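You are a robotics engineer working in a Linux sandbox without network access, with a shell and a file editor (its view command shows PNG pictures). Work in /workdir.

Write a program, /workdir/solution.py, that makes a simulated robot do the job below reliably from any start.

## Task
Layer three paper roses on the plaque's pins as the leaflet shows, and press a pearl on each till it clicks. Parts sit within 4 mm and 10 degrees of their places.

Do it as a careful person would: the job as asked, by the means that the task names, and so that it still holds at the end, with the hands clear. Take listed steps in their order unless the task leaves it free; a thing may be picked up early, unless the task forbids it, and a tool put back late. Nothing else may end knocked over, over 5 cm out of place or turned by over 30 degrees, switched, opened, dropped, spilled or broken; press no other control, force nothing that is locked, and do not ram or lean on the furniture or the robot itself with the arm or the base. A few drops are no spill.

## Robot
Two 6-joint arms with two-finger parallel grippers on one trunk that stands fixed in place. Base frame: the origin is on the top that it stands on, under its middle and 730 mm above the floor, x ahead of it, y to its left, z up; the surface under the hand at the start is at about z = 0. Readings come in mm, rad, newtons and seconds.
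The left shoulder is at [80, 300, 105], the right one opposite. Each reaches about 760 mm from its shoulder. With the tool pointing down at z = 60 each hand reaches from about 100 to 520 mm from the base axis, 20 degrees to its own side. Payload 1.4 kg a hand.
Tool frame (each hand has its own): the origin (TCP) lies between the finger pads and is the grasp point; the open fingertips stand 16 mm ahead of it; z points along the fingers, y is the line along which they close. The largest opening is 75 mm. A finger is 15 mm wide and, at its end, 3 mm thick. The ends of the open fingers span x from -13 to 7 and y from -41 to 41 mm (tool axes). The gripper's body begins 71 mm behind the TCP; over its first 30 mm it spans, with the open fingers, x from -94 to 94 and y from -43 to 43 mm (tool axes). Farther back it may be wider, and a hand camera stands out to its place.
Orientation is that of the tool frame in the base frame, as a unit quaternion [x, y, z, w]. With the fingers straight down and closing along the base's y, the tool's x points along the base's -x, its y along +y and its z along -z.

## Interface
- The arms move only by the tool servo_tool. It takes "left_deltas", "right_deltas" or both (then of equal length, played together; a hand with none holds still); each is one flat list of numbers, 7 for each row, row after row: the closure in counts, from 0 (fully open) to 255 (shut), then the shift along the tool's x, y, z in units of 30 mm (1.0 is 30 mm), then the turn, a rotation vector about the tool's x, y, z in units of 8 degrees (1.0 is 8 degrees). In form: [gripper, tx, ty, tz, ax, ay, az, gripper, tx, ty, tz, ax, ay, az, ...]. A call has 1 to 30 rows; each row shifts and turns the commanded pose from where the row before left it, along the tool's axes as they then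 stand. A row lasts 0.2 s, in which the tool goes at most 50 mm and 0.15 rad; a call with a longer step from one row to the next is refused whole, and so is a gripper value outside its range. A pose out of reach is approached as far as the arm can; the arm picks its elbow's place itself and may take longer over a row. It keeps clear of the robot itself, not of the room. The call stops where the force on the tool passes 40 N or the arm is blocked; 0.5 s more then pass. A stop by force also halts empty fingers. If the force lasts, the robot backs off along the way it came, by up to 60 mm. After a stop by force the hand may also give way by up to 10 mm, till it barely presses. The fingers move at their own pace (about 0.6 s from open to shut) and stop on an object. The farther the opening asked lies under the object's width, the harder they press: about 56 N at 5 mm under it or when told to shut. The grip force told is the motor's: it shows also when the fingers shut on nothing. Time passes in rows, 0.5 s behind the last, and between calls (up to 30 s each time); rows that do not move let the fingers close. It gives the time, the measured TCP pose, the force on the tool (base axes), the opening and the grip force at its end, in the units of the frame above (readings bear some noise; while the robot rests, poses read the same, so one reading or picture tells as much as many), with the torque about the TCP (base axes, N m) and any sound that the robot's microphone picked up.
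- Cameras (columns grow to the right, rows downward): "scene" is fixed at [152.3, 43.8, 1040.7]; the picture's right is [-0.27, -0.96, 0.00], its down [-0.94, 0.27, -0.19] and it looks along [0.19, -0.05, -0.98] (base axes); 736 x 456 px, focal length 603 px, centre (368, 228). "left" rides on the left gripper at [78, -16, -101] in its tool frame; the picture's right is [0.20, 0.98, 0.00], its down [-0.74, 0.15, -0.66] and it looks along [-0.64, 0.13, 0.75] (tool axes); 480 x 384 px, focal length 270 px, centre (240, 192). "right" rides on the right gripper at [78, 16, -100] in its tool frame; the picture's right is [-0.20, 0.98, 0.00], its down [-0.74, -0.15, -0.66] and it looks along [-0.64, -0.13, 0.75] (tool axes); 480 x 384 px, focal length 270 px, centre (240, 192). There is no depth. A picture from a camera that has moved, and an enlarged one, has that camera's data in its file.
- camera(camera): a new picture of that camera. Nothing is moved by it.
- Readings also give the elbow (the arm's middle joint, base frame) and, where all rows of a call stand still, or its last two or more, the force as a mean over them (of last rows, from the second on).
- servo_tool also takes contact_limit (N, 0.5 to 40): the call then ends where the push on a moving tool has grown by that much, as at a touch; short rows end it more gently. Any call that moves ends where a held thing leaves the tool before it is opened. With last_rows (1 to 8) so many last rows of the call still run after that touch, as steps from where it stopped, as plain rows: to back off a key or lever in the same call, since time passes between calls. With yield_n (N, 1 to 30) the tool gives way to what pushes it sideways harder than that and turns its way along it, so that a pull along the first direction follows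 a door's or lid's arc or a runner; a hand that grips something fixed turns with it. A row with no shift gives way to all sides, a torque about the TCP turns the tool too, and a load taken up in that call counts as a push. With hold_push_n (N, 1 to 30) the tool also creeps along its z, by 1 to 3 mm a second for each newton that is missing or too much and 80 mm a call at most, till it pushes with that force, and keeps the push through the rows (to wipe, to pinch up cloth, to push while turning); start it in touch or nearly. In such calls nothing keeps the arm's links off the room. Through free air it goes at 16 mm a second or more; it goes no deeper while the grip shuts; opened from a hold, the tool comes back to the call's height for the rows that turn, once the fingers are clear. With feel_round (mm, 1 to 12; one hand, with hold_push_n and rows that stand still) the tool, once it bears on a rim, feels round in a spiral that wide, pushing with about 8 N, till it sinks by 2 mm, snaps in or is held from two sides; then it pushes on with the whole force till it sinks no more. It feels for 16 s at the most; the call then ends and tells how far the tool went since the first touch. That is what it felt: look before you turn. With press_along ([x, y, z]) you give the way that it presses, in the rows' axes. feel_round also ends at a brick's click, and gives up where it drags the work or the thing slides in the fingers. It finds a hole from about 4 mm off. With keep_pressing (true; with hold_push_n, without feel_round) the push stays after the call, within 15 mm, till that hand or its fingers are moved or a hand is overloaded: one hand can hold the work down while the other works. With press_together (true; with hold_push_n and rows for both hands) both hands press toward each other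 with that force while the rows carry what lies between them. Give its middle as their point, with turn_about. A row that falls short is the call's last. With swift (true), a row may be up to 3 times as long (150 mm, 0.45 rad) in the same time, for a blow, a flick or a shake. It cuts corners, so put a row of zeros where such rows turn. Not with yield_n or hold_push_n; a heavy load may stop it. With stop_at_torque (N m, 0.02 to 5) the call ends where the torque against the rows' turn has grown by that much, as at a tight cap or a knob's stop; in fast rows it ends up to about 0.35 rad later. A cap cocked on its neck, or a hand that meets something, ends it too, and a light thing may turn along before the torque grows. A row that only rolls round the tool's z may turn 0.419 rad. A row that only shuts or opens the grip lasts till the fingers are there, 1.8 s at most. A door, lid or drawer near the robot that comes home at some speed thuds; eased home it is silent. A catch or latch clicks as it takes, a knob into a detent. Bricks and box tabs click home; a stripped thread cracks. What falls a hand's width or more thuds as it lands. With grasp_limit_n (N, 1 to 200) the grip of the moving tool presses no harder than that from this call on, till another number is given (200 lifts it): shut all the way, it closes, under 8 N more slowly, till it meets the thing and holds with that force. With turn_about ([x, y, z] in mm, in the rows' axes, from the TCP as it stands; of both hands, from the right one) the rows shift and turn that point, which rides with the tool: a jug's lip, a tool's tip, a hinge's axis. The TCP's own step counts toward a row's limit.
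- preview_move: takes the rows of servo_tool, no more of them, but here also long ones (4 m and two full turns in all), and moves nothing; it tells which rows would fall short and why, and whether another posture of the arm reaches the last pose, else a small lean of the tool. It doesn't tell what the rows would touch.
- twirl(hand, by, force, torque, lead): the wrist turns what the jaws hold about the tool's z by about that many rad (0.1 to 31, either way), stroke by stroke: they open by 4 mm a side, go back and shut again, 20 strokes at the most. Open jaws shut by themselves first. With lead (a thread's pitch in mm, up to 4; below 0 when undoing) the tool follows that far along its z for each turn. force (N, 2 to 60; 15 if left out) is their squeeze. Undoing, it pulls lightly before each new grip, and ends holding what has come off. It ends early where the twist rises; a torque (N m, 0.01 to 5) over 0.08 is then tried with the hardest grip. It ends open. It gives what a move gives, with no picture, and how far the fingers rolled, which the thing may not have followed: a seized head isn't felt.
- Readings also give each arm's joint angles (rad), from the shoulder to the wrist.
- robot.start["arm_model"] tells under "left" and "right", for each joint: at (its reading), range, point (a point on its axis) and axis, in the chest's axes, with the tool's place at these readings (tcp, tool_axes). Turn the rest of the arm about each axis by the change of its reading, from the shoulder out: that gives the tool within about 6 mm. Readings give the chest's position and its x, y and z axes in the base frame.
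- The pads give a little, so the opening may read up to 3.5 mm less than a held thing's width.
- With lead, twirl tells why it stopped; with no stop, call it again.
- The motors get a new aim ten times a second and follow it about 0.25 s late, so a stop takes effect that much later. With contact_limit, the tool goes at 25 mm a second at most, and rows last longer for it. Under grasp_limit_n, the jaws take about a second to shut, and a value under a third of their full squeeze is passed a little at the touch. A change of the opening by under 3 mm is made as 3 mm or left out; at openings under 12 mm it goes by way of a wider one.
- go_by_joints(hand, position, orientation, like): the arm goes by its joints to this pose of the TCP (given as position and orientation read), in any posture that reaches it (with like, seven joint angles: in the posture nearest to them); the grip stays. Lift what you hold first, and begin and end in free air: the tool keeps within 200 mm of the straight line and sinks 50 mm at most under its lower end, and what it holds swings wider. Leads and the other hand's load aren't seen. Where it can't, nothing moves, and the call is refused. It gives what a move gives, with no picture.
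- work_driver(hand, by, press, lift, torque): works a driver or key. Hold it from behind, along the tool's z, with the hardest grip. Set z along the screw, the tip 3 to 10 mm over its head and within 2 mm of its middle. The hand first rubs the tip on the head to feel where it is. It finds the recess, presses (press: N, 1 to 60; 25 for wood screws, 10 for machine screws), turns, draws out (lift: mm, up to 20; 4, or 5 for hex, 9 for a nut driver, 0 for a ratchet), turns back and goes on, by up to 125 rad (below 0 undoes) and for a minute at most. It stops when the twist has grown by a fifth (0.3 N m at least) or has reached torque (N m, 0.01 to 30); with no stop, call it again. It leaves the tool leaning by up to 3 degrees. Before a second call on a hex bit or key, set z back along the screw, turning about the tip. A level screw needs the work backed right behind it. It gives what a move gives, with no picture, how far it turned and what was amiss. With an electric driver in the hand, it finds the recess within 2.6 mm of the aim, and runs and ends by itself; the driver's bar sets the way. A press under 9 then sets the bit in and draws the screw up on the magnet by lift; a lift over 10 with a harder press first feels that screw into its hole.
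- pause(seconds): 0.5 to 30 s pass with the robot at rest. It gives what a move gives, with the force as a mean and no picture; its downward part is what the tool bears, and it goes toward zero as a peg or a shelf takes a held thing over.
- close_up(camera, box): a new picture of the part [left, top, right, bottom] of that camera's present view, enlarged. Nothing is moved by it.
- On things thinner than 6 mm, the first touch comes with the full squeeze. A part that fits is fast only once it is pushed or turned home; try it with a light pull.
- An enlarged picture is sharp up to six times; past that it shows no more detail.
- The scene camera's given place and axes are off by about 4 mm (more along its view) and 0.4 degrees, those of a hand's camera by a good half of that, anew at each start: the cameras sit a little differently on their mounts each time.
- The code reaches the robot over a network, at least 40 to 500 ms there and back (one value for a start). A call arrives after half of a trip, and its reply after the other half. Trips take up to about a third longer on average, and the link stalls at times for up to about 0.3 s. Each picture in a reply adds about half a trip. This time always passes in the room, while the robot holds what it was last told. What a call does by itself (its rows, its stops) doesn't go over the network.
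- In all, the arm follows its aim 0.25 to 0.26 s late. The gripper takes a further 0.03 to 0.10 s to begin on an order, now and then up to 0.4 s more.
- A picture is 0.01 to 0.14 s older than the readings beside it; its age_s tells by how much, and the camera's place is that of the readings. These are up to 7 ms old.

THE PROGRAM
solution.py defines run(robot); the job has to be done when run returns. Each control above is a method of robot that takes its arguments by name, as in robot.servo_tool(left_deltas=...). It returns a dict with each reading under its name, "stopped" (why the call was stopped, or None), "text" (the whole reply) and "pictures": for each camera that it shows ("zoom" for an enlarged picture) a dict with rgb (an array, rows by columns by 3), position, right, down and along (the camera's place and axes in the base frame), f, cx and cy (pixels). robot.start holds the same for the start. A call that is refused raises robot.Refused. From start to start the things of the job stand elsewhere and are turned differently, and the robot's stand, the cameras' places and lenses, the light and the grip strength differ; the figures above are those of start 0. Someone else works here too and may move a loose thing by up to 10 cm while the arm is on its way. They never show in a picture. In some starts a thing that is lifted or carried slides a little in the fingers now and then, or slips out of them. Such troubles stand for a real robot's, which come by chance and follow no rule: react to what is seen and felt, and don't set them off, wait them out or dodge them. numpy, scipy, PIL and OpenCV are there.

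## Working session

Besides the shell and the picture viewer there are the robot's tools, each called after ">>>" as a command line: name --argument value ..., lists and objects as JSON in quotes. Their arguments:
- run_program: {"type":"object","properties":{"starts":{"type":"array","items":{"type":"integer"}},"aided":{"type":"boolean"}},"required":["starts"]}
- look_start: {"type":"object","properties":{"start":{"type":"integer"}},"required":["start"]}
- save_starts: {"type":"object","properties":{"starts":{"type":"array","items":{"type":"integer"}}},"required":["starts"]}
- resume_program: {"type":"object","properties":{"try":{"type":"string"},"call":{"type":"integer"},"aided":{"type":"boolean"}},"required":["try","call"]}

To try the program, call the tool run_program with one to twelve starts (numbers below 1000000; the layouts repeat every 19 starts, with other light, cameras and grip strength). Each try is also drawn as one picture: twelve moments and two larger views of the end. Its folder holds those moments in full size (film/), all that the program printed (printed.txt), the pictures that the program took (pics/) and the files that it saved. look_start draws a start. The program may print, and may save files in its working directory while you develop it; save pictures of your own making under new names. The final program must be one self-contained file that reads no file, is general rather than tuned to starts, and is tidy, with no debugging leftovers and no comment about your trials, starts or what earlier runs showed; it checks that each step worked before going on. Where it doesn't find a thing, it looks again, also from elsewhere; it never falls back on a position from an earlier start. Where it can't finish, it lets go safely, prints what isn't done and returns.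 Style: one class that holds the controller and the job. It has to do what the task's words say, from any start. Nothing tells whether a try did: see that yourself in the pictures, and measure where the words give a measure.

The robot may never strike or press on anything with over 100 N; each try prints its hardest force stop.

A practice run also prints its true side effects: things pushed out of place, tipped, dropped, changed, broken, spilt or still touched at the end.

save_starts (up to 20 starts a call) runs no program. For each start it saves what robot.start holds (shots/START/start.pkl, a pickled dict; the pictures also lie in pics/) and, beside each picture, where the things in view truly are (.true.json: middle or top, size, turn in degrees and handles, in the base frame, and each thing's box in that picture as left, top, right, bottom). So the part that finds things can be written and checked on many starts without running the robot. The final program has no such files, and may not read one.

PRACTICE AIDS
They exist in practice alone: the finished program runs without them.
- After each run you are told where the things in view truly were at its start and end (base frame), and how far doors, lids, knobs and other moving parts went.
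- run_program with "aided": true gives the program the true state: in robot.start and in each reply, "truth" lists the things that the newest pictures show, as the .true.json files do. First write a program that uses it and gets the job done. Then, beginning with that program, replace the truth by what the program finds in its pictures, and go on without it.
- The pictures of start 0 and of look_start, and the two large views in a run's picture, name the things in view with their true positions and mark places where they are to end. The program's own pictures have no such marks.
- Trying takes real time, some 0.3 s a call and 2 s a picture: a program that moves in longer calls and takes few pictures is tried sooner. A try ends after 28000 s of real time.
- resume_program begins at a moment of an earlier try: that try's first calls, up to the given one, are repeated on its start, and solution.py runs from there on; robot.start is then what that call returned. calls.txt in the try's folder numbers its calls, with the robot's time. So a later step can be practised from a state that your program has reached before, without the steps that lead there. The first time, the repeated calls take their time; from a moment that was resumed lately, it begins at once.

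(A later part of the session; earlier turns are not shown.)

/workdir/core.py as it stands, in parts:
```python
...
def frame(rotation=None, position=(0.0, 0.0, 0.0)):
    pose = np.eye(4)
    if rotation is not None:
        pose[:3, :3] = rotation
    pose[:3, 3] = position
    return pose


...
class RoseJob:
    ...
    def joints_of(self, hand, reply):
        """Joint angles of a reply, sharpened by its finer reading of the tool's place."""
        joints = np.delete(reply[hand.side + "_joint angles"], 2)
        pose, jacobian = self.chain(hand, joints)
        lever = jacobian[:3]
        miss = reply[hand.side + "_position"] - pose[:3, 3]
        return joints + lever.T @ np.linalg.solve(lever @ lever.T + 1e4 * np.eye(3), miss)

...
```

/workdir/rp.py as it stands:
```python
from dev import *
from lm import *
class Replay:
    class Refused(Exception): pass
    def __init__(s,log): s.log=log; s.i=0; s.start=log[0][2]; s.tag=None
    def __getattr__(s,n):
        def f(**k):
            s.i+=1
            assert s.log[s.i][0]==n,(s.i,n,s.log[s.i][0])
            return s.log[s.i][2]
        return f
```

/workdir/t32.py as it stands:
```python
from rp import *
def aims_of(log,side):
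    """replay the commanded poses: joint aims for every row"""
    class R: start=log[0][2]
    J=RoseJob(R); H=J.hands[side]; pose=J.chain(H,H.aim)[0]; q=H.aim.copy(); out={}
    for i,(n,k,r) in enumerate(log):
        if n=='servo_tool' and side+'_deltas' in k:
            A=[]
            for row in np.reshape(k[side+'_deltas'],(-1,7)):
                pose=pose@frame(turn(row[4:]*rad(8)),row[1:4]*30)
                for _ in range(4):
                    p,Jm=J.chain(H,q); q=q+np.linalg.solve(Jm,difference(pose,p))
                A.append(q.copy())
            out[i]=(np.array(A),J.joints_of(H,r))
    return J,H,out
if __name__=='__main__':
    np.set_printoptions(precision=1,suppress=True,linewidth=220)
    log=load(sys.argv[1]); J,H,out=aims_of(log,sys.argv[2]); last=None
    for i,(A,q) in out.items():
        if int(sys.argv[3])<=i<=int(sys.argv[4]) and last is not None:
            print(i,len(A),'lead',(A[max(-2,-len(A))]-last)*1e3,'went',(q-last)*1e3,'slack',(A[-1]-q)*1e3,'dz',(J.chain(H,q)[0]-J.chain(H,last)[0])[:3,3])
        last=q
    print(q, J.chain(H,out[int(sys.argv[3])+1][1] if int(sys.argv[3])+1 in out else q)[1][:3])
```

```bash
cd /workdir && python t32.py 018_start6 left 283 331 | cut -c1-220; python t32.py 018_start6 right 228 256 | cut -c1-220; python lm.py 018_start6 4 480 285 288 293 294 321 326 120 256
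```

```text
283 19 lead [ -64.7 -620.2  625.4   10.4   18.4  -23.6] went [ -51.9 -630.3  611.    29.2    4.8  -12. ] slack [-4.8 -8.6 -2.9 -2.7  0.4 -2.8] dz [-112.9  113.2   48.4]
286 4 lead [ -2.5   0.2  -0.  -22.9 -13.9  -1.9] went [-0.6 -0.6  0.6 -8.   0.5 -0.1] slack [-1.8  0.8 -0.6  1.2 -1.3 -1.8] dz [ 1.6 -0.9 -0.2]
287 4 lead [ -1.5   2.7  -2.6  18.7 -15.3  -1.4] went [-1.9  1.2 -0.1  2.8 -2.1  0. ] slack [ 0.4  1.4 -2.5  0.3  1.6 -1.4] dz [-0.5  0.5 -0.1]
289 4 lead [ -2.9  34.5  -0.4 -20.3   0.8  -2.2] went [-0.8 22.5  1.6 -1.8 -0.9  0.2] slack [-2.1 -5.1 -2.  -2.6  1.7 -2.4] dz [-0.6  0.4 -5. ]
290 4 lead [ -1.5  34.2  -2.6 -24.    1.2  -1.4] went [-0.6 11.6  1.3 -2.3  0.4 -2.1] slack [-1.   6.5 -3.9 -3.5  0.8  0.7] dz [ 0.   0.4 -2.7]
291 4 lead [ -1.5  35.1  -2.6 -24.4   1.2  -1.4] went [-0.1 15.8 -0.5 -0.5  0.1 -0. ] slack [-1.5  2.5 -2.1 -7.5  1.1 -1.4] dz [-0.2  0.2 -3.2]
292 4 lead [ -1.5  34.7  -2.6 -28.4   1.2  -1.4] went [ 1.8  3.8  0.8 -1.9 -1.9 -0. ] slack [-3.4 14.2 -3.5 -7.8  3.1 -1.3] dz [-0.4 -0.6 -1. ]
296 19 lead [  62.7  580.5 -652.3   27.6   17.8  -13.2] went [  58.3  563.1 -670.1   44.6    6.    -7. ] slack [-3.7 -0.8  0.4  0.2 -1.4  2.8] dz [ 114.5 -113.9  -17.4]
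298 7 lead [ -2.6  28.5  72.1 -82.6 -14.5  12.1] went [  0.2   7.2  51.6 -60.6  -0.1   2. ] slack [-2.8  3.6  2.8 -5.2 -1.5  1.6] dz [ -0.5   0.2 -15.7]
299 4 lead [-1.8 28.6 -1.6 -3.   0.9 -0.6] went [-1.8  2.7  1.1 -0.1 -0.1 -2. ] slack [-0.1  8.2 -2.7 -2.9  1.   1.4] dz [ 0.1  0.9 -1.3]
300 4 lead [ -1.8  26.6  -1.6  -3.  -18.2  -0.6] went [-1.8  3.  -0.9 -1.2 -5.2 -0.2] slack [ 0.   5.2 -0.7 -1.7  1.7 -0.3] dz [ 0.2 -0.3 -0.9]
301 2 lead [ 0.   5.2 -0.7 -1.7  1.7 -0.3] went [ 1.   0.1 -0.7 -0.7  1.6  0.1] slack [-1.   5.2 -0.  -1.   0.2 -0.5] dz [ 0.2 -0.4  0.1]
302 7 lead [  -1.8  -33.9 -117.8  131.8    0.8   -0.6] went [  0.5  -4.  -94.  113.1  -0.2   0. ] slack [ -2.3 -11.4  -5.5   1.5   0.9  -0.6] dz [-0.6  0.3 25.4]
303 1 lead [ -2.3 -11.4  -5.5   1.5   0.9  -0.6] went [ 0.2  0.1 -0.3 -0.4 -0.1  0. ] slack [ -2.5 -11.6  -5.2   1.9   1.   -0.6] dz [ 0.1 -0.2  0. ]
306 16 lead [ -71.3 -669.8  634.6   33.7   14.4   10.5] went [ -56.7 -658.9  622.6   24.2    4.3    8.9] slack [-6.8  9.6 -6.9 -8.2 -2.9 -7.3] dz [-114.5  115.1   51. ]
309 16 lead [  57.1  659.6 -596.7  -48.2  -14.2   -2.3] went [  49.3  637.9 -615.   -23.    -2.1   -9. ] slack [-0.1  2.2  0.1 -8.2  0.5  6.7] dz [ 115.6 -111.8  -45. ]
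310 1 lead [-0.1  2.2  0.1 -8.2  0.5  6.7] went [ 1.4  0.2 -1.3 -1.4  0.3 -0.1] slack [-1.5  2.   1.5 -6.8  0.2  6.8] dz [ 0.2 -0.8  0.2]
313 8 lead [   9.2   42.5  108.4 -135.8   -0.3   16.8] went [   0.4   13.8   99.9 -117.6   -0.1    2. ] slack [  0.7   9.3 -10.2  -0.5  -0.1   6.2] dz [ -0.4   0.  -30.4]
314 4 lead [ -1.4  29.1  -3.3 -26.2 -21.5   0. ] went [-1.5  0.3  0.1 -7.1 -4.2  0.1] slack [ 0.1  8.6 -3.4 -1.8 -2.9 -0. ] dz [ 1.2 -1.2 -0.3]
315 4 lead [ -1.4  31.9  -3.3  15.4 -19.8   0. ] went [-0.2  1.8  1.5 -0.4 -2.9 -0. ] slack [-1.1  6.4 -4.8 -1.3 -3.6  0.1] dz [-0.6  0.  -1. ]
316 8 lead [-1.1  6.4 -4.8 -1.3 -3.6  0.1] went [-0.1 -0.2 -0.2 -0.1  0.1 -0. ] slack [-1.   6.6 -4.6 -1.2 -3.7  0.1] dz [ 0.1 -0.   0.1]
319 19 lead [ -56.8 -610.9  615.6   23.3   17.7   16.4] went [ -50.4 -630.3  597.2   46.3    4.5    7.1] slack [ 2.  -1.5  0.9 -5.9 -0.4 -0.1] dz [-114.6  112.    50.5]
322 4 lead [ -2.4  37.6   0.6 -25.6 -16.2  -0.6] went [ -2.   18.    2.9 -12.2  -2.3  -0.2] slack [-0.4 -0.7 -2.2  4.  -0.2 -0.4] dz [ 1.4 -0.9 -4.7]
323 4 lead [-0.9  3.2 -2.8 21.4 -0.6  0. ] went [ 1.4  1.4 -0.6  5.9 -0.3  0.1] slack [-2.4  1.8 -2.2 -1.  -0.4 -0. ] dz [-1.3  0.5  0. ]
325 4 lead [-2.   1.4 -0.7 16.8 -1.1 -0.4] went [ 0.2 -0.3 -0.2  2.1 -0.2  0. ] slack [-2.2  1.7 -0.5 -2.  -1.  -0.4] dz [-0.4  0.2  0.2]
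327 4 lead [ -2.4  38.   -0.8 -21.8  -1.   -0.7] went [ 3.2 22.9  0.9 -2.9  0.6  1.9] slack [-5.6 -4.5 -1.6 -2.1 -1.6 -2.5] dz [-0.7 -0.4 -5. ]
328 4 lead [ -0.9  37.3  -2.8 -22.3  18.    0. ] went [ 1.6  6.1  0.3 -0.9  0.6  0.1] slack [-2.5 12.6 -3.1 -4.6  3.8 -0.1] dz [-0.2 -0.2 -1.3]
329 4 lead [ -0.9  39.8  -2.8 -25.   21.1   0. ] went [ 0.8 10.3 -1.6  2.2 -1.6  0.1] slack [-1.8  9.4 -1.2 -8.3  7.3 -0.1] dz [-0.6 -0.1 -1.7]
330 4 lead [ -0.9  40.8  -2.8 -26.4  24.1   0. ] went [-0.6 19.9 -2.1 -2.9  7.4 -2.1] slack [-0.3  0.2 -0.7 -6.   2.1  2.1] dz [ 1.4  0.8 -3.8]
[-0.3 -0.4  1.9  1.3  1.6  0.1] [[  60.8   80.6 -147.7 -227.5  -55.    17. ]
 [-179.1   28.7  -52.7  -81.1  156.9  -40.6]
 [   0.  -169.1 -273.7  -36.2   -2.7    0.9]]
228 30 lead [ 1059.    824.6 -1390.    500.8    52.7    47.2] went [ 1044.8   868.  -1463.    591.5    22.8    35. ] slack [  8.4 -19.7  54.1 -71.7  13.6   1.7] dz [-91.4 422.2  55. ]
231 4 lead [  4.3 -44.1  51.7 -89.9 -24.    0.8] went [  0.7   0.4  -7.3  -1.3 -21.2   0.1] slack [  3.2 -18.6  52.7 -67.6  13.    1. ] dz [-3.  3.  2.]
233 4 lead [  3.4 -13.3  46.4 -44.8  -1.7   2.2] went [-0.6  0.8 -6.9 15.5 -0.4  0.1] slack [  4.  -14.2  53.3 -77.7  14.8   1.9] dz [-0.7 -2.3  1. ]
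235 4 lead [  3.3  19.1  33.  -82.2  -1.2   1.1] went [  0.3  12.2 -21.   -0.1   0.6  -0.1] slack [  3.3 -18.9  60.5 -68.6  14.3   1.4] dz [1.4 3.5 0. ]
237 4 lead [  3.3  15.6  37.8 -36.3  -1.7   1.9] went [ -1.1   2.  -21.2  13.7  -0.3   0.1] slack [  4.7 -12.7  65.8 -69.4  14.8   1.6] dz [0.7 0.4 4.5]
239 4 lead [  3.2  28.7  35.5 -32.3  15.6   1.6] went [  0.7  16.2 -22.6  23.9   1.8   0.1] slack [  2.9 -15.1  65.6 -76.4  14.    1.3] dz [-0.8 -1.7 -2.3]
241 4 lead [  3.2  23.5  39.3 -42.7  14.7   1.6] went [  1.3   8.4 -13.6   9.2   0.2  -0.1] slack [  2.2 -13.7  60.9 -72.2  14.6   1.4] dz [-0.5  0.3 -0.6]
243 4 lead [  2.4  23.3  41.2 -41.5  14.7   1.5] went [ -1.7  14.1 -19.7  15.5  -0.1   0. ] slack [  4.5 -20.9  69.4 -79.7  15.    1.2] dz [ 0.6 -0.7 -1.9]
245 4 lead [  3.6 -14.6  52.7 -50.9  14.8   1.4] went [  0.6   1.4 -19.6  19.3  -0.2   0.1] slack [  3.  -16.   72.2 -86.4  15.    1.1] dz [-0.8 -1.   4.1]
247 4 lead [  2.5  26.7  44.8 -85.4  14.6   1. ] went [ -0.3  17.7 -42.6   7.1   0.1  -2. ] slack [  3.2 -21.5  96.7 -82.1  14.6   3.2] dz [2.3 4.9 2.9]
248 4 lead [  3.4   9.7  70.7 -48.1  14.2   2. ] went [  0.8  20.4 -12.2  27.4   0.4  -0.1] slack [  3.  -41.9  92.6 -95.6  14.    1.9] dz [-2.1 -4.4 -7.4]
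249 4 lead [  3.3   8.9  68.  -99.9  32.8   1.6] went [ 1.1  5.   0.3 -3.6 -0.4  2.1] slack [  2.5 -25.3  77.1 -86.6  17.3  -0.3] dz [-0.4  0.9 -2.4]
250 4 lead [  3.2  10.4  65.7 -96.3  38.5   1.6] went [ -1.1  24.2 -49.6  10.    8.7  -1.9] slack [  4.6 -43.4 124.9 -96.1  12.2   3.7] dz [4.  4.4 1.2]
251 4 lead [  3.3   0.4  76.9 -50.   -7.8   2.1] went [  -0.7   37.3 -105.5   59.5   -3.8   -0.1] slack [   4.2  -65.   192.3 -130.1   12.     1.9] dz [0.4 1.7 8.2]
252 4 lead [  3.5 -22.2 116.2 -64.3  -5.7   2.2] went [  1.1  29.1 -83.1  57.   -2.7  -0.1] slack [   2.7  -78.8  210.6 -142.    13.4    2.1] dz [-1.7 -1.5  5.9]
253 4 lead [  3.7 -47.8 165.3 -97.9  32.8   2.3] went [ -0.9  -0.1 -23.1  10.    3.3  -0.1] slack [   4.8  -74.8  200.6 -128.7   13.4    2.2] dz [1.2 0.3 5.7]
254 4 lead [   3.8  -54.8  186.  -102.7   -5.8    2.4] went [ -0.   16.7 -51.6  36.1  -5.6   0.2] slack [   4.2 -103.   251.7 -161.4   16.2    2. ] dz [-1.6 -1.6  4. ]
[-0.3  0.6  2.   1.6  0.9  0.4] [[ -71.4  -21.5 -226.3  -41.9 -132.2   36.7]
 [ 170.6    5.8   61.4   11.4  -91.1   23.6]
 [   0.  -126.    31.2  195.9  -46.5   -5.4]]
```

View /workdir/tmp/a.png

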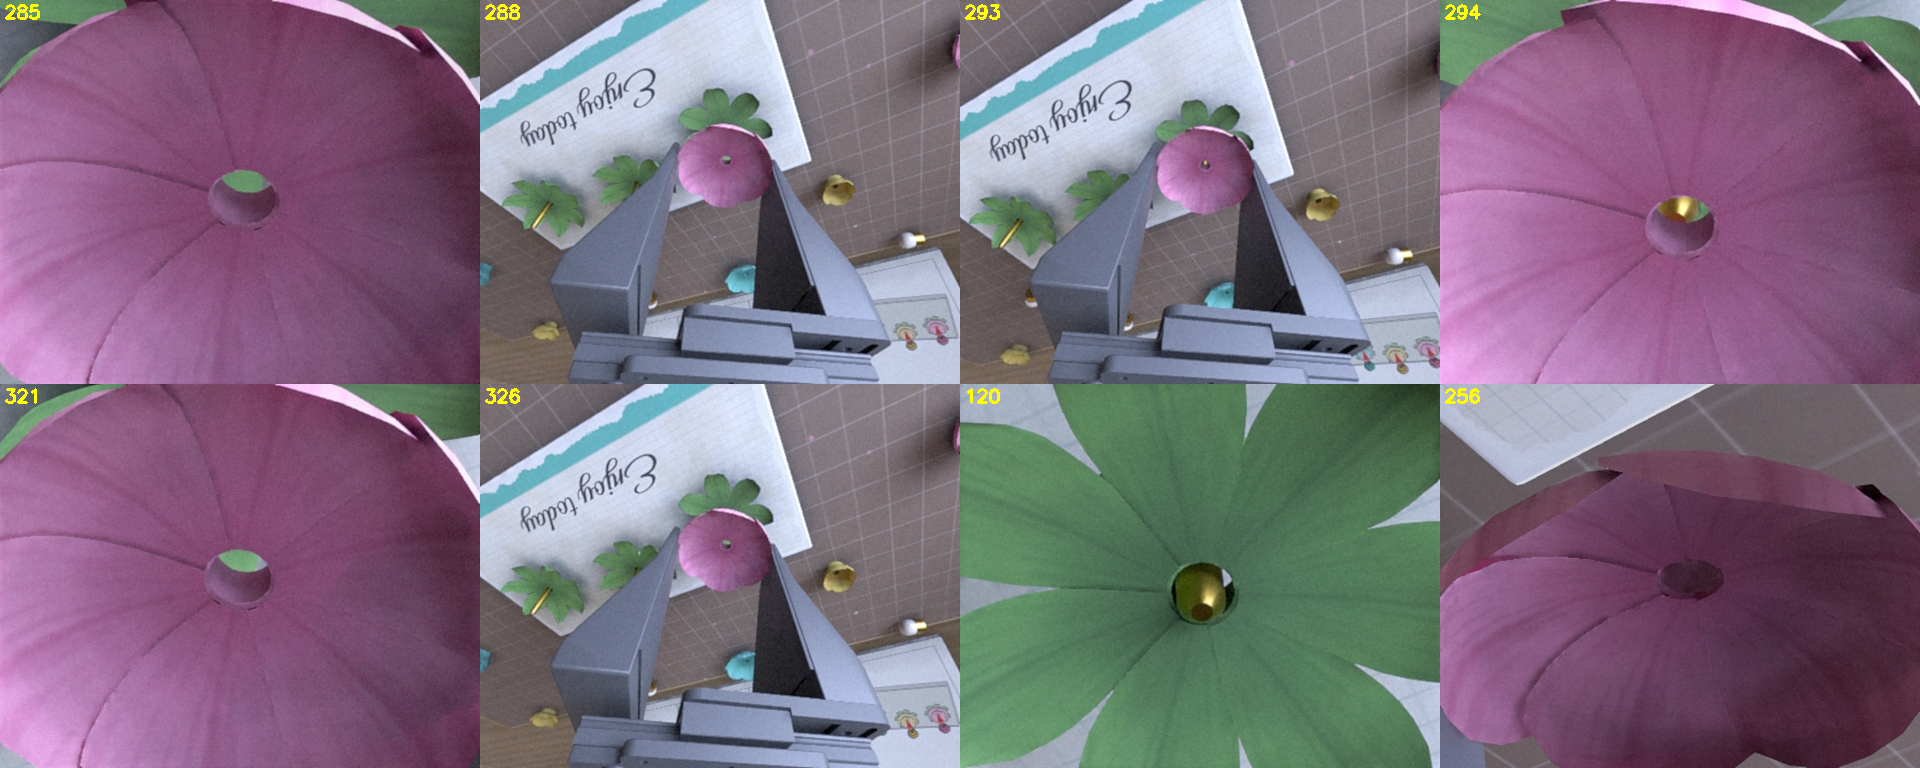

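```bash
cd /workdir && python - <<'E'
s=open('t32.py').read()
s=s.replace("        if n=='servo_tool' and","""        if n=='go_by_joints' and k['hand']==side:
            pose=frame(Rotation.from_quat(k['orientation']).as_matrix(),k['position']); q=np.delete(k['like'],2); out[i]=(q[None].copy(),J.joints_of(H,r))
        if n=='servo_tool' and""")
open('t32.py','w').write(s)
E
python t32.py 018_start6 right 126 256 | cut -c1-220; sed -n 135,139p runs/018_start6/calls.txt | cut -c1-300; grep -l go_by_joints runs/01[78]*/calls.txt
```

```text
127 22 lead [ 881.5  996.7 -527.5 -384.9   76.4  345.4] went [ 874.4  977.6 -547.  -361.2   61.2  333. ] slack [ 1.5  2.7  0.9 -8.5  4.7  1.9] dz [ 202.6  259.6 -120.8]
128 1 lead [ 1.5  2.7  0.9 -8.5  4.7  1.9] went [ 1.5 -0.2 -0.1  0.   1.4  0.2] slack [-0.1  2.9  1.  -8.5  3.3  1.8] dz [-0.2  0.4  0.1]
131 22 lead [   89.1 -1001.9  1078.7   -32.8  -203.3  -956.4] went [   84.3 -1012.1  1061.2    -4.2  -190.9  -946.9] slack [ -0.8  -6.5  -1.7 -12.   -1.2   1.3] dz [-231.3 -126.5   -3.1]
132 1 lead [ -0.8  -6.5  -1.7 -12.   -1.2   1.3] went [-0.1 -0.1 -0.3  0.   0.2 -0. ] slack [ -0.6  -6.4  -1.5 -12.   -1.3   1.3] dz [0.1 0.  0.1]
135 8 lead [  27.9   47.8  120.9 -174.7  -12.9   38.4] went [  7.2  21.   42.8 -55.6  -0.3   7.9] slack [  15.5   11.    58.6 -101.3   -1.2   19.9] dz [ -0.7   1.2 -13.3]
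136 10 lead [  15.3  -19.2 -175.1  173.4   -1.4   19. ] went [  -2.1  -11.  -201.5  215.8    0.3    3.9] slack [ 17.8 -23.6  45.9 -60.8  -1.4  15.4] dz [ 1.5  0.8 52. ]
137 1 lead [  3.6  -8.9 -24.4  26.4  -0.1  -3.1] went [-1.1  1.3 -3.3  7.1 -0.1 -2. ] slack [  4.7 -10.2 -21.2  19.3  -0.   -1.2] dz [-0.6 -0.7  0.7]
138 24 lead [-953.9   44.  -380.1  185.4  130.8  617.9] went [-948.6   41.2 -365.   204.7  114.7  603.9] slack [ -0.1 -12.3   5.6  -0.5   4.7   3.3] dz [  32.  -130.9   85.1]
143 17 lead [ 911.6  -36.9  543.1 -414.7  131.5  564.9] went [ 908.7  -45.6  530.  -391.7  116.2  557.2] slack [-2.6 -5.7 -6.3 -4.1  3.3 -3.3] dz [ -32.   135.6 -126.2]
144 1 lead [-2.6 -5.7 -6.3 -4.1  3.3 -3.3] went [-0.1 -0.1 -0.3  0.   0.1 -0. ] slack [-2.4 -5.6 -6.  -4.1  3.1 -3.2] dz [0.1 0.  0.1]
147 8 lead [ -15.9   37.6  117.6 -163.5  -13.7  -21.7] went [  -2.3   28.    96.1 -137.9   -1.6   -4.1] slack [-8.6 -4.4  2.4 -5.9  0.2 -7.2] dz [  3.    1.6 -27.4]
148 4 lead [  0.8  31.4  -3.  -25.2  22.4  -0.4] went [ 2.1 21.2 -0.6 -6.5  2.9  0.2] slack [-1.3 -3.6 -2.4  1.7  7.2 -0.6] dz [ 0.3 -0.  -2.6]
149 4 lead [ 0.8 -2.6 -3.  22.8 22.9 -0.4] went [ 0.2 -0.5 -0.4  5.7  6.7 -0. ] slack [ 0.6 -2.1 -2.7 -3.1  3.1 -0.4] dz [-0.5 -1.6  0.1]
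150 8 lead [ 0.6 -2.1 -2.7 -3.1  3.1 -0.4] went [ 1.5  0.6 -0.9  0.1 -0.5  0.1] slack [-0.9 -2.7 -1.8 -3.2  3.6 -0.5] dz [0.  0.4 0.1]
153 26 lead [  542.6  1090.8 -1452.2   281.1  -130.1  -563.6] went [  535.7  1085.3 -1473.1   306.1  -114.5  -550.2] slack [ 2.  19.1  1.1 -5.3 -2.4 -2.1] dz [ 75.9 310.8  62. ]
156 4 lead [  0.5  37.8 -11.5  24.9 -34.3   0.1] went [ -1.6  10.4  -2.3   6.5 -14.8  -0.1] slack [ 2.  14.7 -9.2 -1.9 -5.8  0.1] dz [-2.1 -0.3 -3.8]
157 4 lead [  1.   31.4  -2.5 -27.7 -23.5  -0.6] went [-0.6  9.3  2.  -5.3 -5.8 -0.1] slack [ 1.6  7.3 -4.5 -2.1 -3.  -0.6] dz [-0.3  0.9 -4.4]
159 4 lead [  1.3   7.1 -14.1   4.6 -15.7   1.1] went [-0.8  1.2 -2.4  2.1 -0.5  0.1] slack [  2.1   5.8 -11.7   2.5  -0.1   1. ] dz [ 0.2 -0.1  0.1]
161 4 lead [  0.8  30.3 -12.4 -18.8 -15.5   0.8] went [  1.1   0.3   0.3 -11.9   0.3  -0.1] slack [ -0.4  14.3 -12.7  13.5  -0.7   0.8] dz [ 0.9  2.7 -0.2]
162 4 lead [ 1.  28.3 -2.5 25.3 17.4 -0.6] went [ 0.7  4.4 -0.8 10.2 -0.3  0.1] slack [ 0.3  6.6 -1.7 -3.4  2.5 -0.7] dz [-1.4 -2.  -1.7]
163 4 lead [  1.   29.4  -2.5 -21.1  21.3  -0.6] went [ 0.1 11.6 -0.7 -1.6  1.9  0. ] slack [ 0.9 -0.1 -1.8 -1.5  2.4 -0.6] dz [ 0.3  0.1 -4.7]
164 4 lead [  1.   28.5  -2.5 -21.8  22.4  -0.6] went [-0.3  8.8 -0.2 -2.8  5.1 -0. ] slack [ 1.3  2.3 -2.3 -0.7  1.6 -0.6] dz [ 1.1 -0.  -3.7]
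165 4 lead [  1.   28.4  -2.5 -20.6   0.7  -0.6] went [ 0.9 12.  -0.6 -1.  -1.  -0. ] slack [ 0.1 -0.9 -2.  -1.3  1.7 -0.6] dz [-0.5  0.2 -4.9]
168 2 lead [ 0.1 -0.9 -2.  -1.3  1.7 -0.6] went [-0.2  0.4 -1.2  0.6  0.7  0.1] slack [ 0.3 -1.4 -0.8 -1.9  1.  -0.7] dz [0.2 0.  0.1]
169 7 lead [   1.    38.2 -183.4  159.8    0.7   -0.6] went [   0.3   15.5 -162.2  138.5   -0.7   -1.1] slack [ 0.7  5.9 -0.9  3.   1.4  0.5] dz [ 0.2  0.8 33.9]
170 5 lead [  7.3  44.7 -91.7  94.4 -19.   -0.6] went [ -1.3  10.4 -50.1  63.4  -3.9  -0. ] slack [  3.5  17.1 -21.5  12.3   0.7  -0.6] dz [-2.7 -5.2  8.1]
173 27 lead [-1451.3 -1148.9  1033.8    58.5    21.5    11.2] went [-1449.1 -1154.6  1050.6    40.9    21.4     9.9] slack [  3.2 -13.4   4.6  -1.9 -15.7 -10.3] dz [ -43.  -446.1   76.3]
179 23 lead [1008.2 1225.  -962.1  -54.8    6.   -45.8] went [1000.8 1211.2 -965.8  -31.9   -9.7  -55.8] slack [ 2.2 -3.5 24.1 -3.7  1.3 -0.9] dz [ 179.6  307.4 -117.9]
180 1 lead [ 2.2 -3.5 24.1 -3.7  1.3 -0.9] went [-0.6  0.1  0.2  0.2  0.2 -0.1] slack [ 2.8 -3.6 23.8 -3.9  1.1 -0.9] dz [ 0.1 -0.3 -0.1]
183 9 lead [  21.3   16.8  162.3 -144.     0.    18.1] went [  13.5   -2.6  151.4 -130.    -0.8    5.9] slack [ 2.5  2.9 -7.5  5.8  0.8  1.2] dz [ -7.2   2.  -36.1]
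184 8 lead [ 2.5  2.9 -7.5  5.8  0.8  1.2] went [-0.7 -1.9  2.4 -3.6 -0.5  0.1] slack [ 3.2  4.8 -9.9  9.4  1.4  1.1] dz [0.4 0.1 0.1]
187 17 lead [ 392.9 -211.2  148.7   49.5   13.1   49.2] went [ 388.1 -184.8  137.9   76.7   -3.6   40.9] slack [-0.6 -9.8 -6.8 -8.2  2.2 -3. ] dz [-144.    67.6   45.4]
190 4 lead [  0.8 -30.4  -7.7 -31.8  28.2  -1. ] went [-0.5 -0.8 -0.5 -5.  11.8  0.1] slack [  1.3 -11.6  -7.2  -6.9   1.5  -1. ] dz [2.5 0.1 0.1]
191 4 lead [  1.4 -35.5  -2.1 -32.6  17.5  -1.2] went [  1.1  -3.1  -0.4 -12.3  -0.    0. ] slack [  0.4 -12.8  -1.8   0.3   2.4  -1.2] dz [1.2 2.9 0.5]
193 4 lead [  2.  -30.4  -7.9  29.4  19.3  -0.2] went [-1.3 -0.2 -1.2 13.   2.1 -0. ] slack [ 3.2 -9.1 -6.8 -4.1  0.3 -0.1] dz [-0.7 -2.9  1. ]
195 4 lead [  1.2 -32.8  -6.1 -27.9 -16.   -1.1] went [ 0.1  0.  -0.5 -5.6 -0.   0. ] slack [  1.1 -10.8  -5.6  -2.3  -0.5  -1.2] dz [ 0.7  1.3 -0.2]
197 4 lead [  0.6 -33.5  -6.6   0.1   0.8  -0.7] went [-0.8  0.3 -2.1 -0.3  0.3 -0.1] slack [  1.4 -10.9  -4.5   0.3   0.5  -0.6] dz [0.6 0.3 0.3]
199 4 lead [  0.5 -33.6  -7.3  23.    0.9  -0.7] went [-1.5 -0.7  0.2  8.7 -0.2 -0.9] slack [ 2.  -9.2 -7.5 -5.9  1.2  0.3] dz [-0.6 -2.1  0.7]
201 4 lead [  1.1 -33.8  -8.1 -27.2 -17.3  -0. ] went [ 0.2 -0.3 -1.1 -3.3 -0.1  1. ] slack [ 0.9 -9.3 -7.  -4.3  0.  -1. ] dz [0.4 1.  0.1]
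203 4 lead [  1.2 -35.1  -5.3 -24.5 -19.7  -0.8] went [ -0.9 -13.3  -0.6 -10.6  -1.6  -1.1] slack [ 2.1  2.9 -4.7  6.1  0.9  0.3] dz [1.6 2.5 4.3]
205 4 lead [ 0.6 30.9 -8.7 29.7  1.  -0.7] went [ 1.8  7.  -0.3 10.7  2.1 -0. ] slack [-1.2  0.3 -8.4  0.1 -1.1 -0.7] dz [-1.6 -2.1 -1.9]
207 4 lead [  0.9  32.5  -7.8 -20.8  -0.3  -0. ] went [-0.9 13.2 -1.2 -8.1 -0.5  1.1] slack [ 1.8 -5.  -6.6  6.4  0.2 -1.2] dz [ 1.1  1.6 -4.9]
208 4 lead [ 1.4 30.1 -2.1 20.3 -0.1 -1.2] went [ 1.8  8.9  0.2  3.   0.1 -0. ] slack [-0.4 -3.  -2.4 -0.9 -0.2 -1.1] dz [-1.1 -0.6 -3. ]
209 4 lead [  1.4  29.4  -2.1 -22.2  18.5  -1.2] went [ 0.9  7.2  0.  -4.1  1.6  0.1] slack [ 0.5 -2.1 -2.2  0.   1.1 -1.3] dz [ 0.3  0.7 -2.8]
212 2 lead [ 0.5 -2.1 -2.2  0.   1.1 -1.3] went [ 0.3 -0.2 -0.2 -0.1  0.3 -0.1] slack [ 0.2 -1.9 -2.   0.1  0.8 -1.2] dz [-0.   0.1  0.1]
213 7 lead [   1.4   25.7 -154.6  148.5    0.1   -1.2] went [  -0.9    4.3 -144.   134.8   -0.    -1. ] slack [ 2.3 -3.2  6.3 -4.3  0.1 -0.2] dz [ 0.6  0.3 34.2]
214 5 lead [ -6.5 -68.5  63.5 -47.4 -30.3 -13.1] went [ -2.8 -35.8  39.8 -23.  -13.6  -4.1] slack [ 1.4 -8.1  7.8 -6.9 -0.7  2.1] dz [-2.4 -2.1  3.5]
217 20 lead [-915.3 -643.8 1049.6 -734.2  -35.5  -42.3] went [-910.9 -657.2 1029.  -709.1  -19.   -35. ] slack [  0.7 -11.8   3.6  -6.9  -0.4   3.3] dz [  95.7 -280.6  -48.8]
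218 1 lead [  0.7 -11.8   3.6  -6.9  -0.4   3.3] went [ 1.4 -0.2 -0.2  0.   0.4 -0.1] slack [ -0.7 -11.6   3.8  -7.   -0.8   3.4] dz [-0.   0.3  0.1]
221 9 lead [  17.3   58.   117.2 -164.9   37.5   23.5] went [   6.    40.8  104.8 -145.9   18.4    9.2] slack [ 6.1 -7.  -5.1 -0.1  3.   4.3] dz [ -1.1  -1.1 -34.4]
222 4 lead [  1.8 -32.3  -0.2 -26.3 -25.    0.3] went [ -1.8 -11.1   0.2  -4.9 -11.1   0. ] slack [ 3.6  2.9 -0.5 -2.7  2.6  0.3] dz [1.8 1.6 3. ]
223 4 lead [  1.8  26.4  -0.2 -22.1   0.6   0.3] went [-3.2 10.5 -0.8 -6.1  0.1 -0. ] slack [ 5.  -7.2  0.5  2.8  0.5  0.3] dz [ 1.1 -0.8 -2.4]
224 4 lead [  1.8  -4.8  -0.2  22.  -21.1   0.3] went [-0.2  0.4 -0.2  7.4 -6.8 -0. ] slack [ 2.  -5.2 -0.  -3.6  1.9  0.4] dz [-1.9  0.8 -0.3]
225 8 lead [ 2.  -5.2 -0.  -3.6  1.9  0.4] went [-0.5 -0.2 -0.2  0.   0.3 -0.1] slack [ 2.5 -5.   0.1 -3.6  1.6  0.4] dz [ 0.1 -0.2  0.1]
228 30 lead [ 1057.2   840.  -1449.7   571.5    38.5    46.5] went [ 1044.8   868.  -1463.    591.5    22.8    35. ] slack [ 6.8 -5.3 -3.4 -2.1 -0.3  0.7] dz [-91.4 422.2  55. ]
231 4 lead [  2.3 -25.5 -13.9 -16.4 -38.    0.1] went [  0.7   0.4  -7.3  -1.3 -21.2   0.1] slack [ 1.6 -3.1 -6.6  2.9 -0.9  0.1] dz [-3.  3.  2.]
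233 4 lead [  1.7   2.2 -13.   25.7 -15.6   1. ] went [-0.6  0.8 -6.9 15.5 -0.4  0.1] slack [ 2.4  1.3 -6.  -7.2  0.9  0.9] dz [-0.7 -2.3  1. ]
235 4 lead [  2.   32.  -21.3 -14.2 -15.    0.2] went [  0.3  12.2 -21.   -0.1   0.6  -0.1] slack [ 1.7 -2.7 -0.3  2.5  0.5  0.4] dz [1.4 3.5 0. ]
237 4 lead [  2.   29.3 -18.1  32.4 -15.4   0.6] went [ -1.1   2.  -21.2  13.7  -0.3   0.1] slack [3.1 4.5 3.2 2.6 0.9 0.5] dz [0.7 0.4 4.5]
239 4 lead [  1.9  43.3 -21.9  37.1   1.9   0.2] went [  0.7  16.2 -22.6  23.9   1.8   0.1] slack [ 1.3  3.3  0.7 -3.4  0.2  0.1] dz [-0.8 -1.7 -2.3]
241 4 lead [  1.9  39.1 -19.9  27.5   1.    0.1] went [  1.3   8.4 -13.6   9.2   0.2  -0.1] slack [ 0.7  6.  -6.2  2.   0.7  0.1] dz [-0.5  0.3 -0.6]
243 4 lead [  1.2  39.3 -18.7  29.1   1.   -0. ] went [ -1.7  14.1 -19.7  15.5  -0.1   0. ] slack [ 2.9 -0.6  1.  -5.   1.1 -0.1] dz [ 0.6 -0.7 -1.9]
245 4 lead [  2.    7.6 -19.4  25.6   1.   -0.2] went [  0.6   1.4 -19.6  19.3  -0.2   0.1] slack [ 1.4  6.2  0.2 -9.9  1.2 -0.2] dz [-0.8 -1.   4.1]
247 4 lead [  1.3  45.3 -20.  -12.5   0.9  -0.2] went [ -0.3  17.7 -42.6   7.1   0.1  -2. ] slack [ 1.6  1.7 22.6 -4.6  0.8  1.9] dz [2.3 4.9 2.9]
248 4 lead [ 2.1 31.5 -0.6 27.9  0.5  0.4] went [  0.8  20.4 -12.2  27.4   0.4  -0.1] slack [  1.4 -15.2  11.6 -14.7   0.1   0.5] dz [-2.1 -4.4 -7.4]
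249 4 lead [  2.1  29.3  -0.6 -25.2  19.1   0.4] went [ 1.1  5.   0.3 -3.6 -0.4  2.1] slack [ 1.1 -0.1 -0.9 -7.2  3.5 -1.7] dz [-0.4  0.9 -2.4]
250 4 lead [  2.1  29.8  -0.6 -22.7  24.9   0.4] went [ -1.1  24.2 -49.6  10.    8.7  -1.9] slack [  3.2 -19.2  49.  -17.7  -1.6   2.3] dz [4.  4.4 1.2]
251 4 lead [  2.1  25.4  -0.6  29.2 -21.4   0.4] went [  -0.7   37.3 -105.5   59.5   -3.8   -0.1] slack [  2.8 -35.1 104.9 -46.1  -1.7   0.4] dz [0.4 1.7 8.2]
252 4 lead [  2.1  22.4  -0.6  34.6 -19.4   0.4] went [  1.1  29.1 -83.1  57.   -2.7  -0.1] slack [  1.  -28.6  82.4 -37.4  -0.5   0.4] dz [-1.7 -1.5  5.9]
253 4 lead [ 2.1 21.  -0.6 25.9 19.   0.4] went [ -0.9  -0.1 -23.1  10.    3.3  -0.1] slack [ 3.   0.1 22.4  1.3 -0.5  0.4] dz [1.2 0.3 5.7]
254 4 lead [  2.1  24.1  -0.6  31.6 -19.6   0.4] went [ -0.   16.7 -51.6  36.1  -5.6   0.2] slack [  2.2 -17.   50.9 -20.    2.3   0.2] dz [-1.6 -1.6  4. ]
[-0.3  0.6  2.   1.6  0.9  0.4] [[-203.2  -36.1 -233.  -212.8   82.7   -6.7]
 [ 351.7  -20.4 -131.7 -120.3 -145.    43.5]
 [   0.  -386.2 -249.8    1.4   -3.9   -0.3]]
135 278.1 s servo_tool
136 281.1 s servo_tool
137 282.4 s go_by_joints
138 288.2 s servo_tool
139 293.0 s servo_tool
runs/018_start5/calls.txt
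runs/018_start6/calls.txt
```

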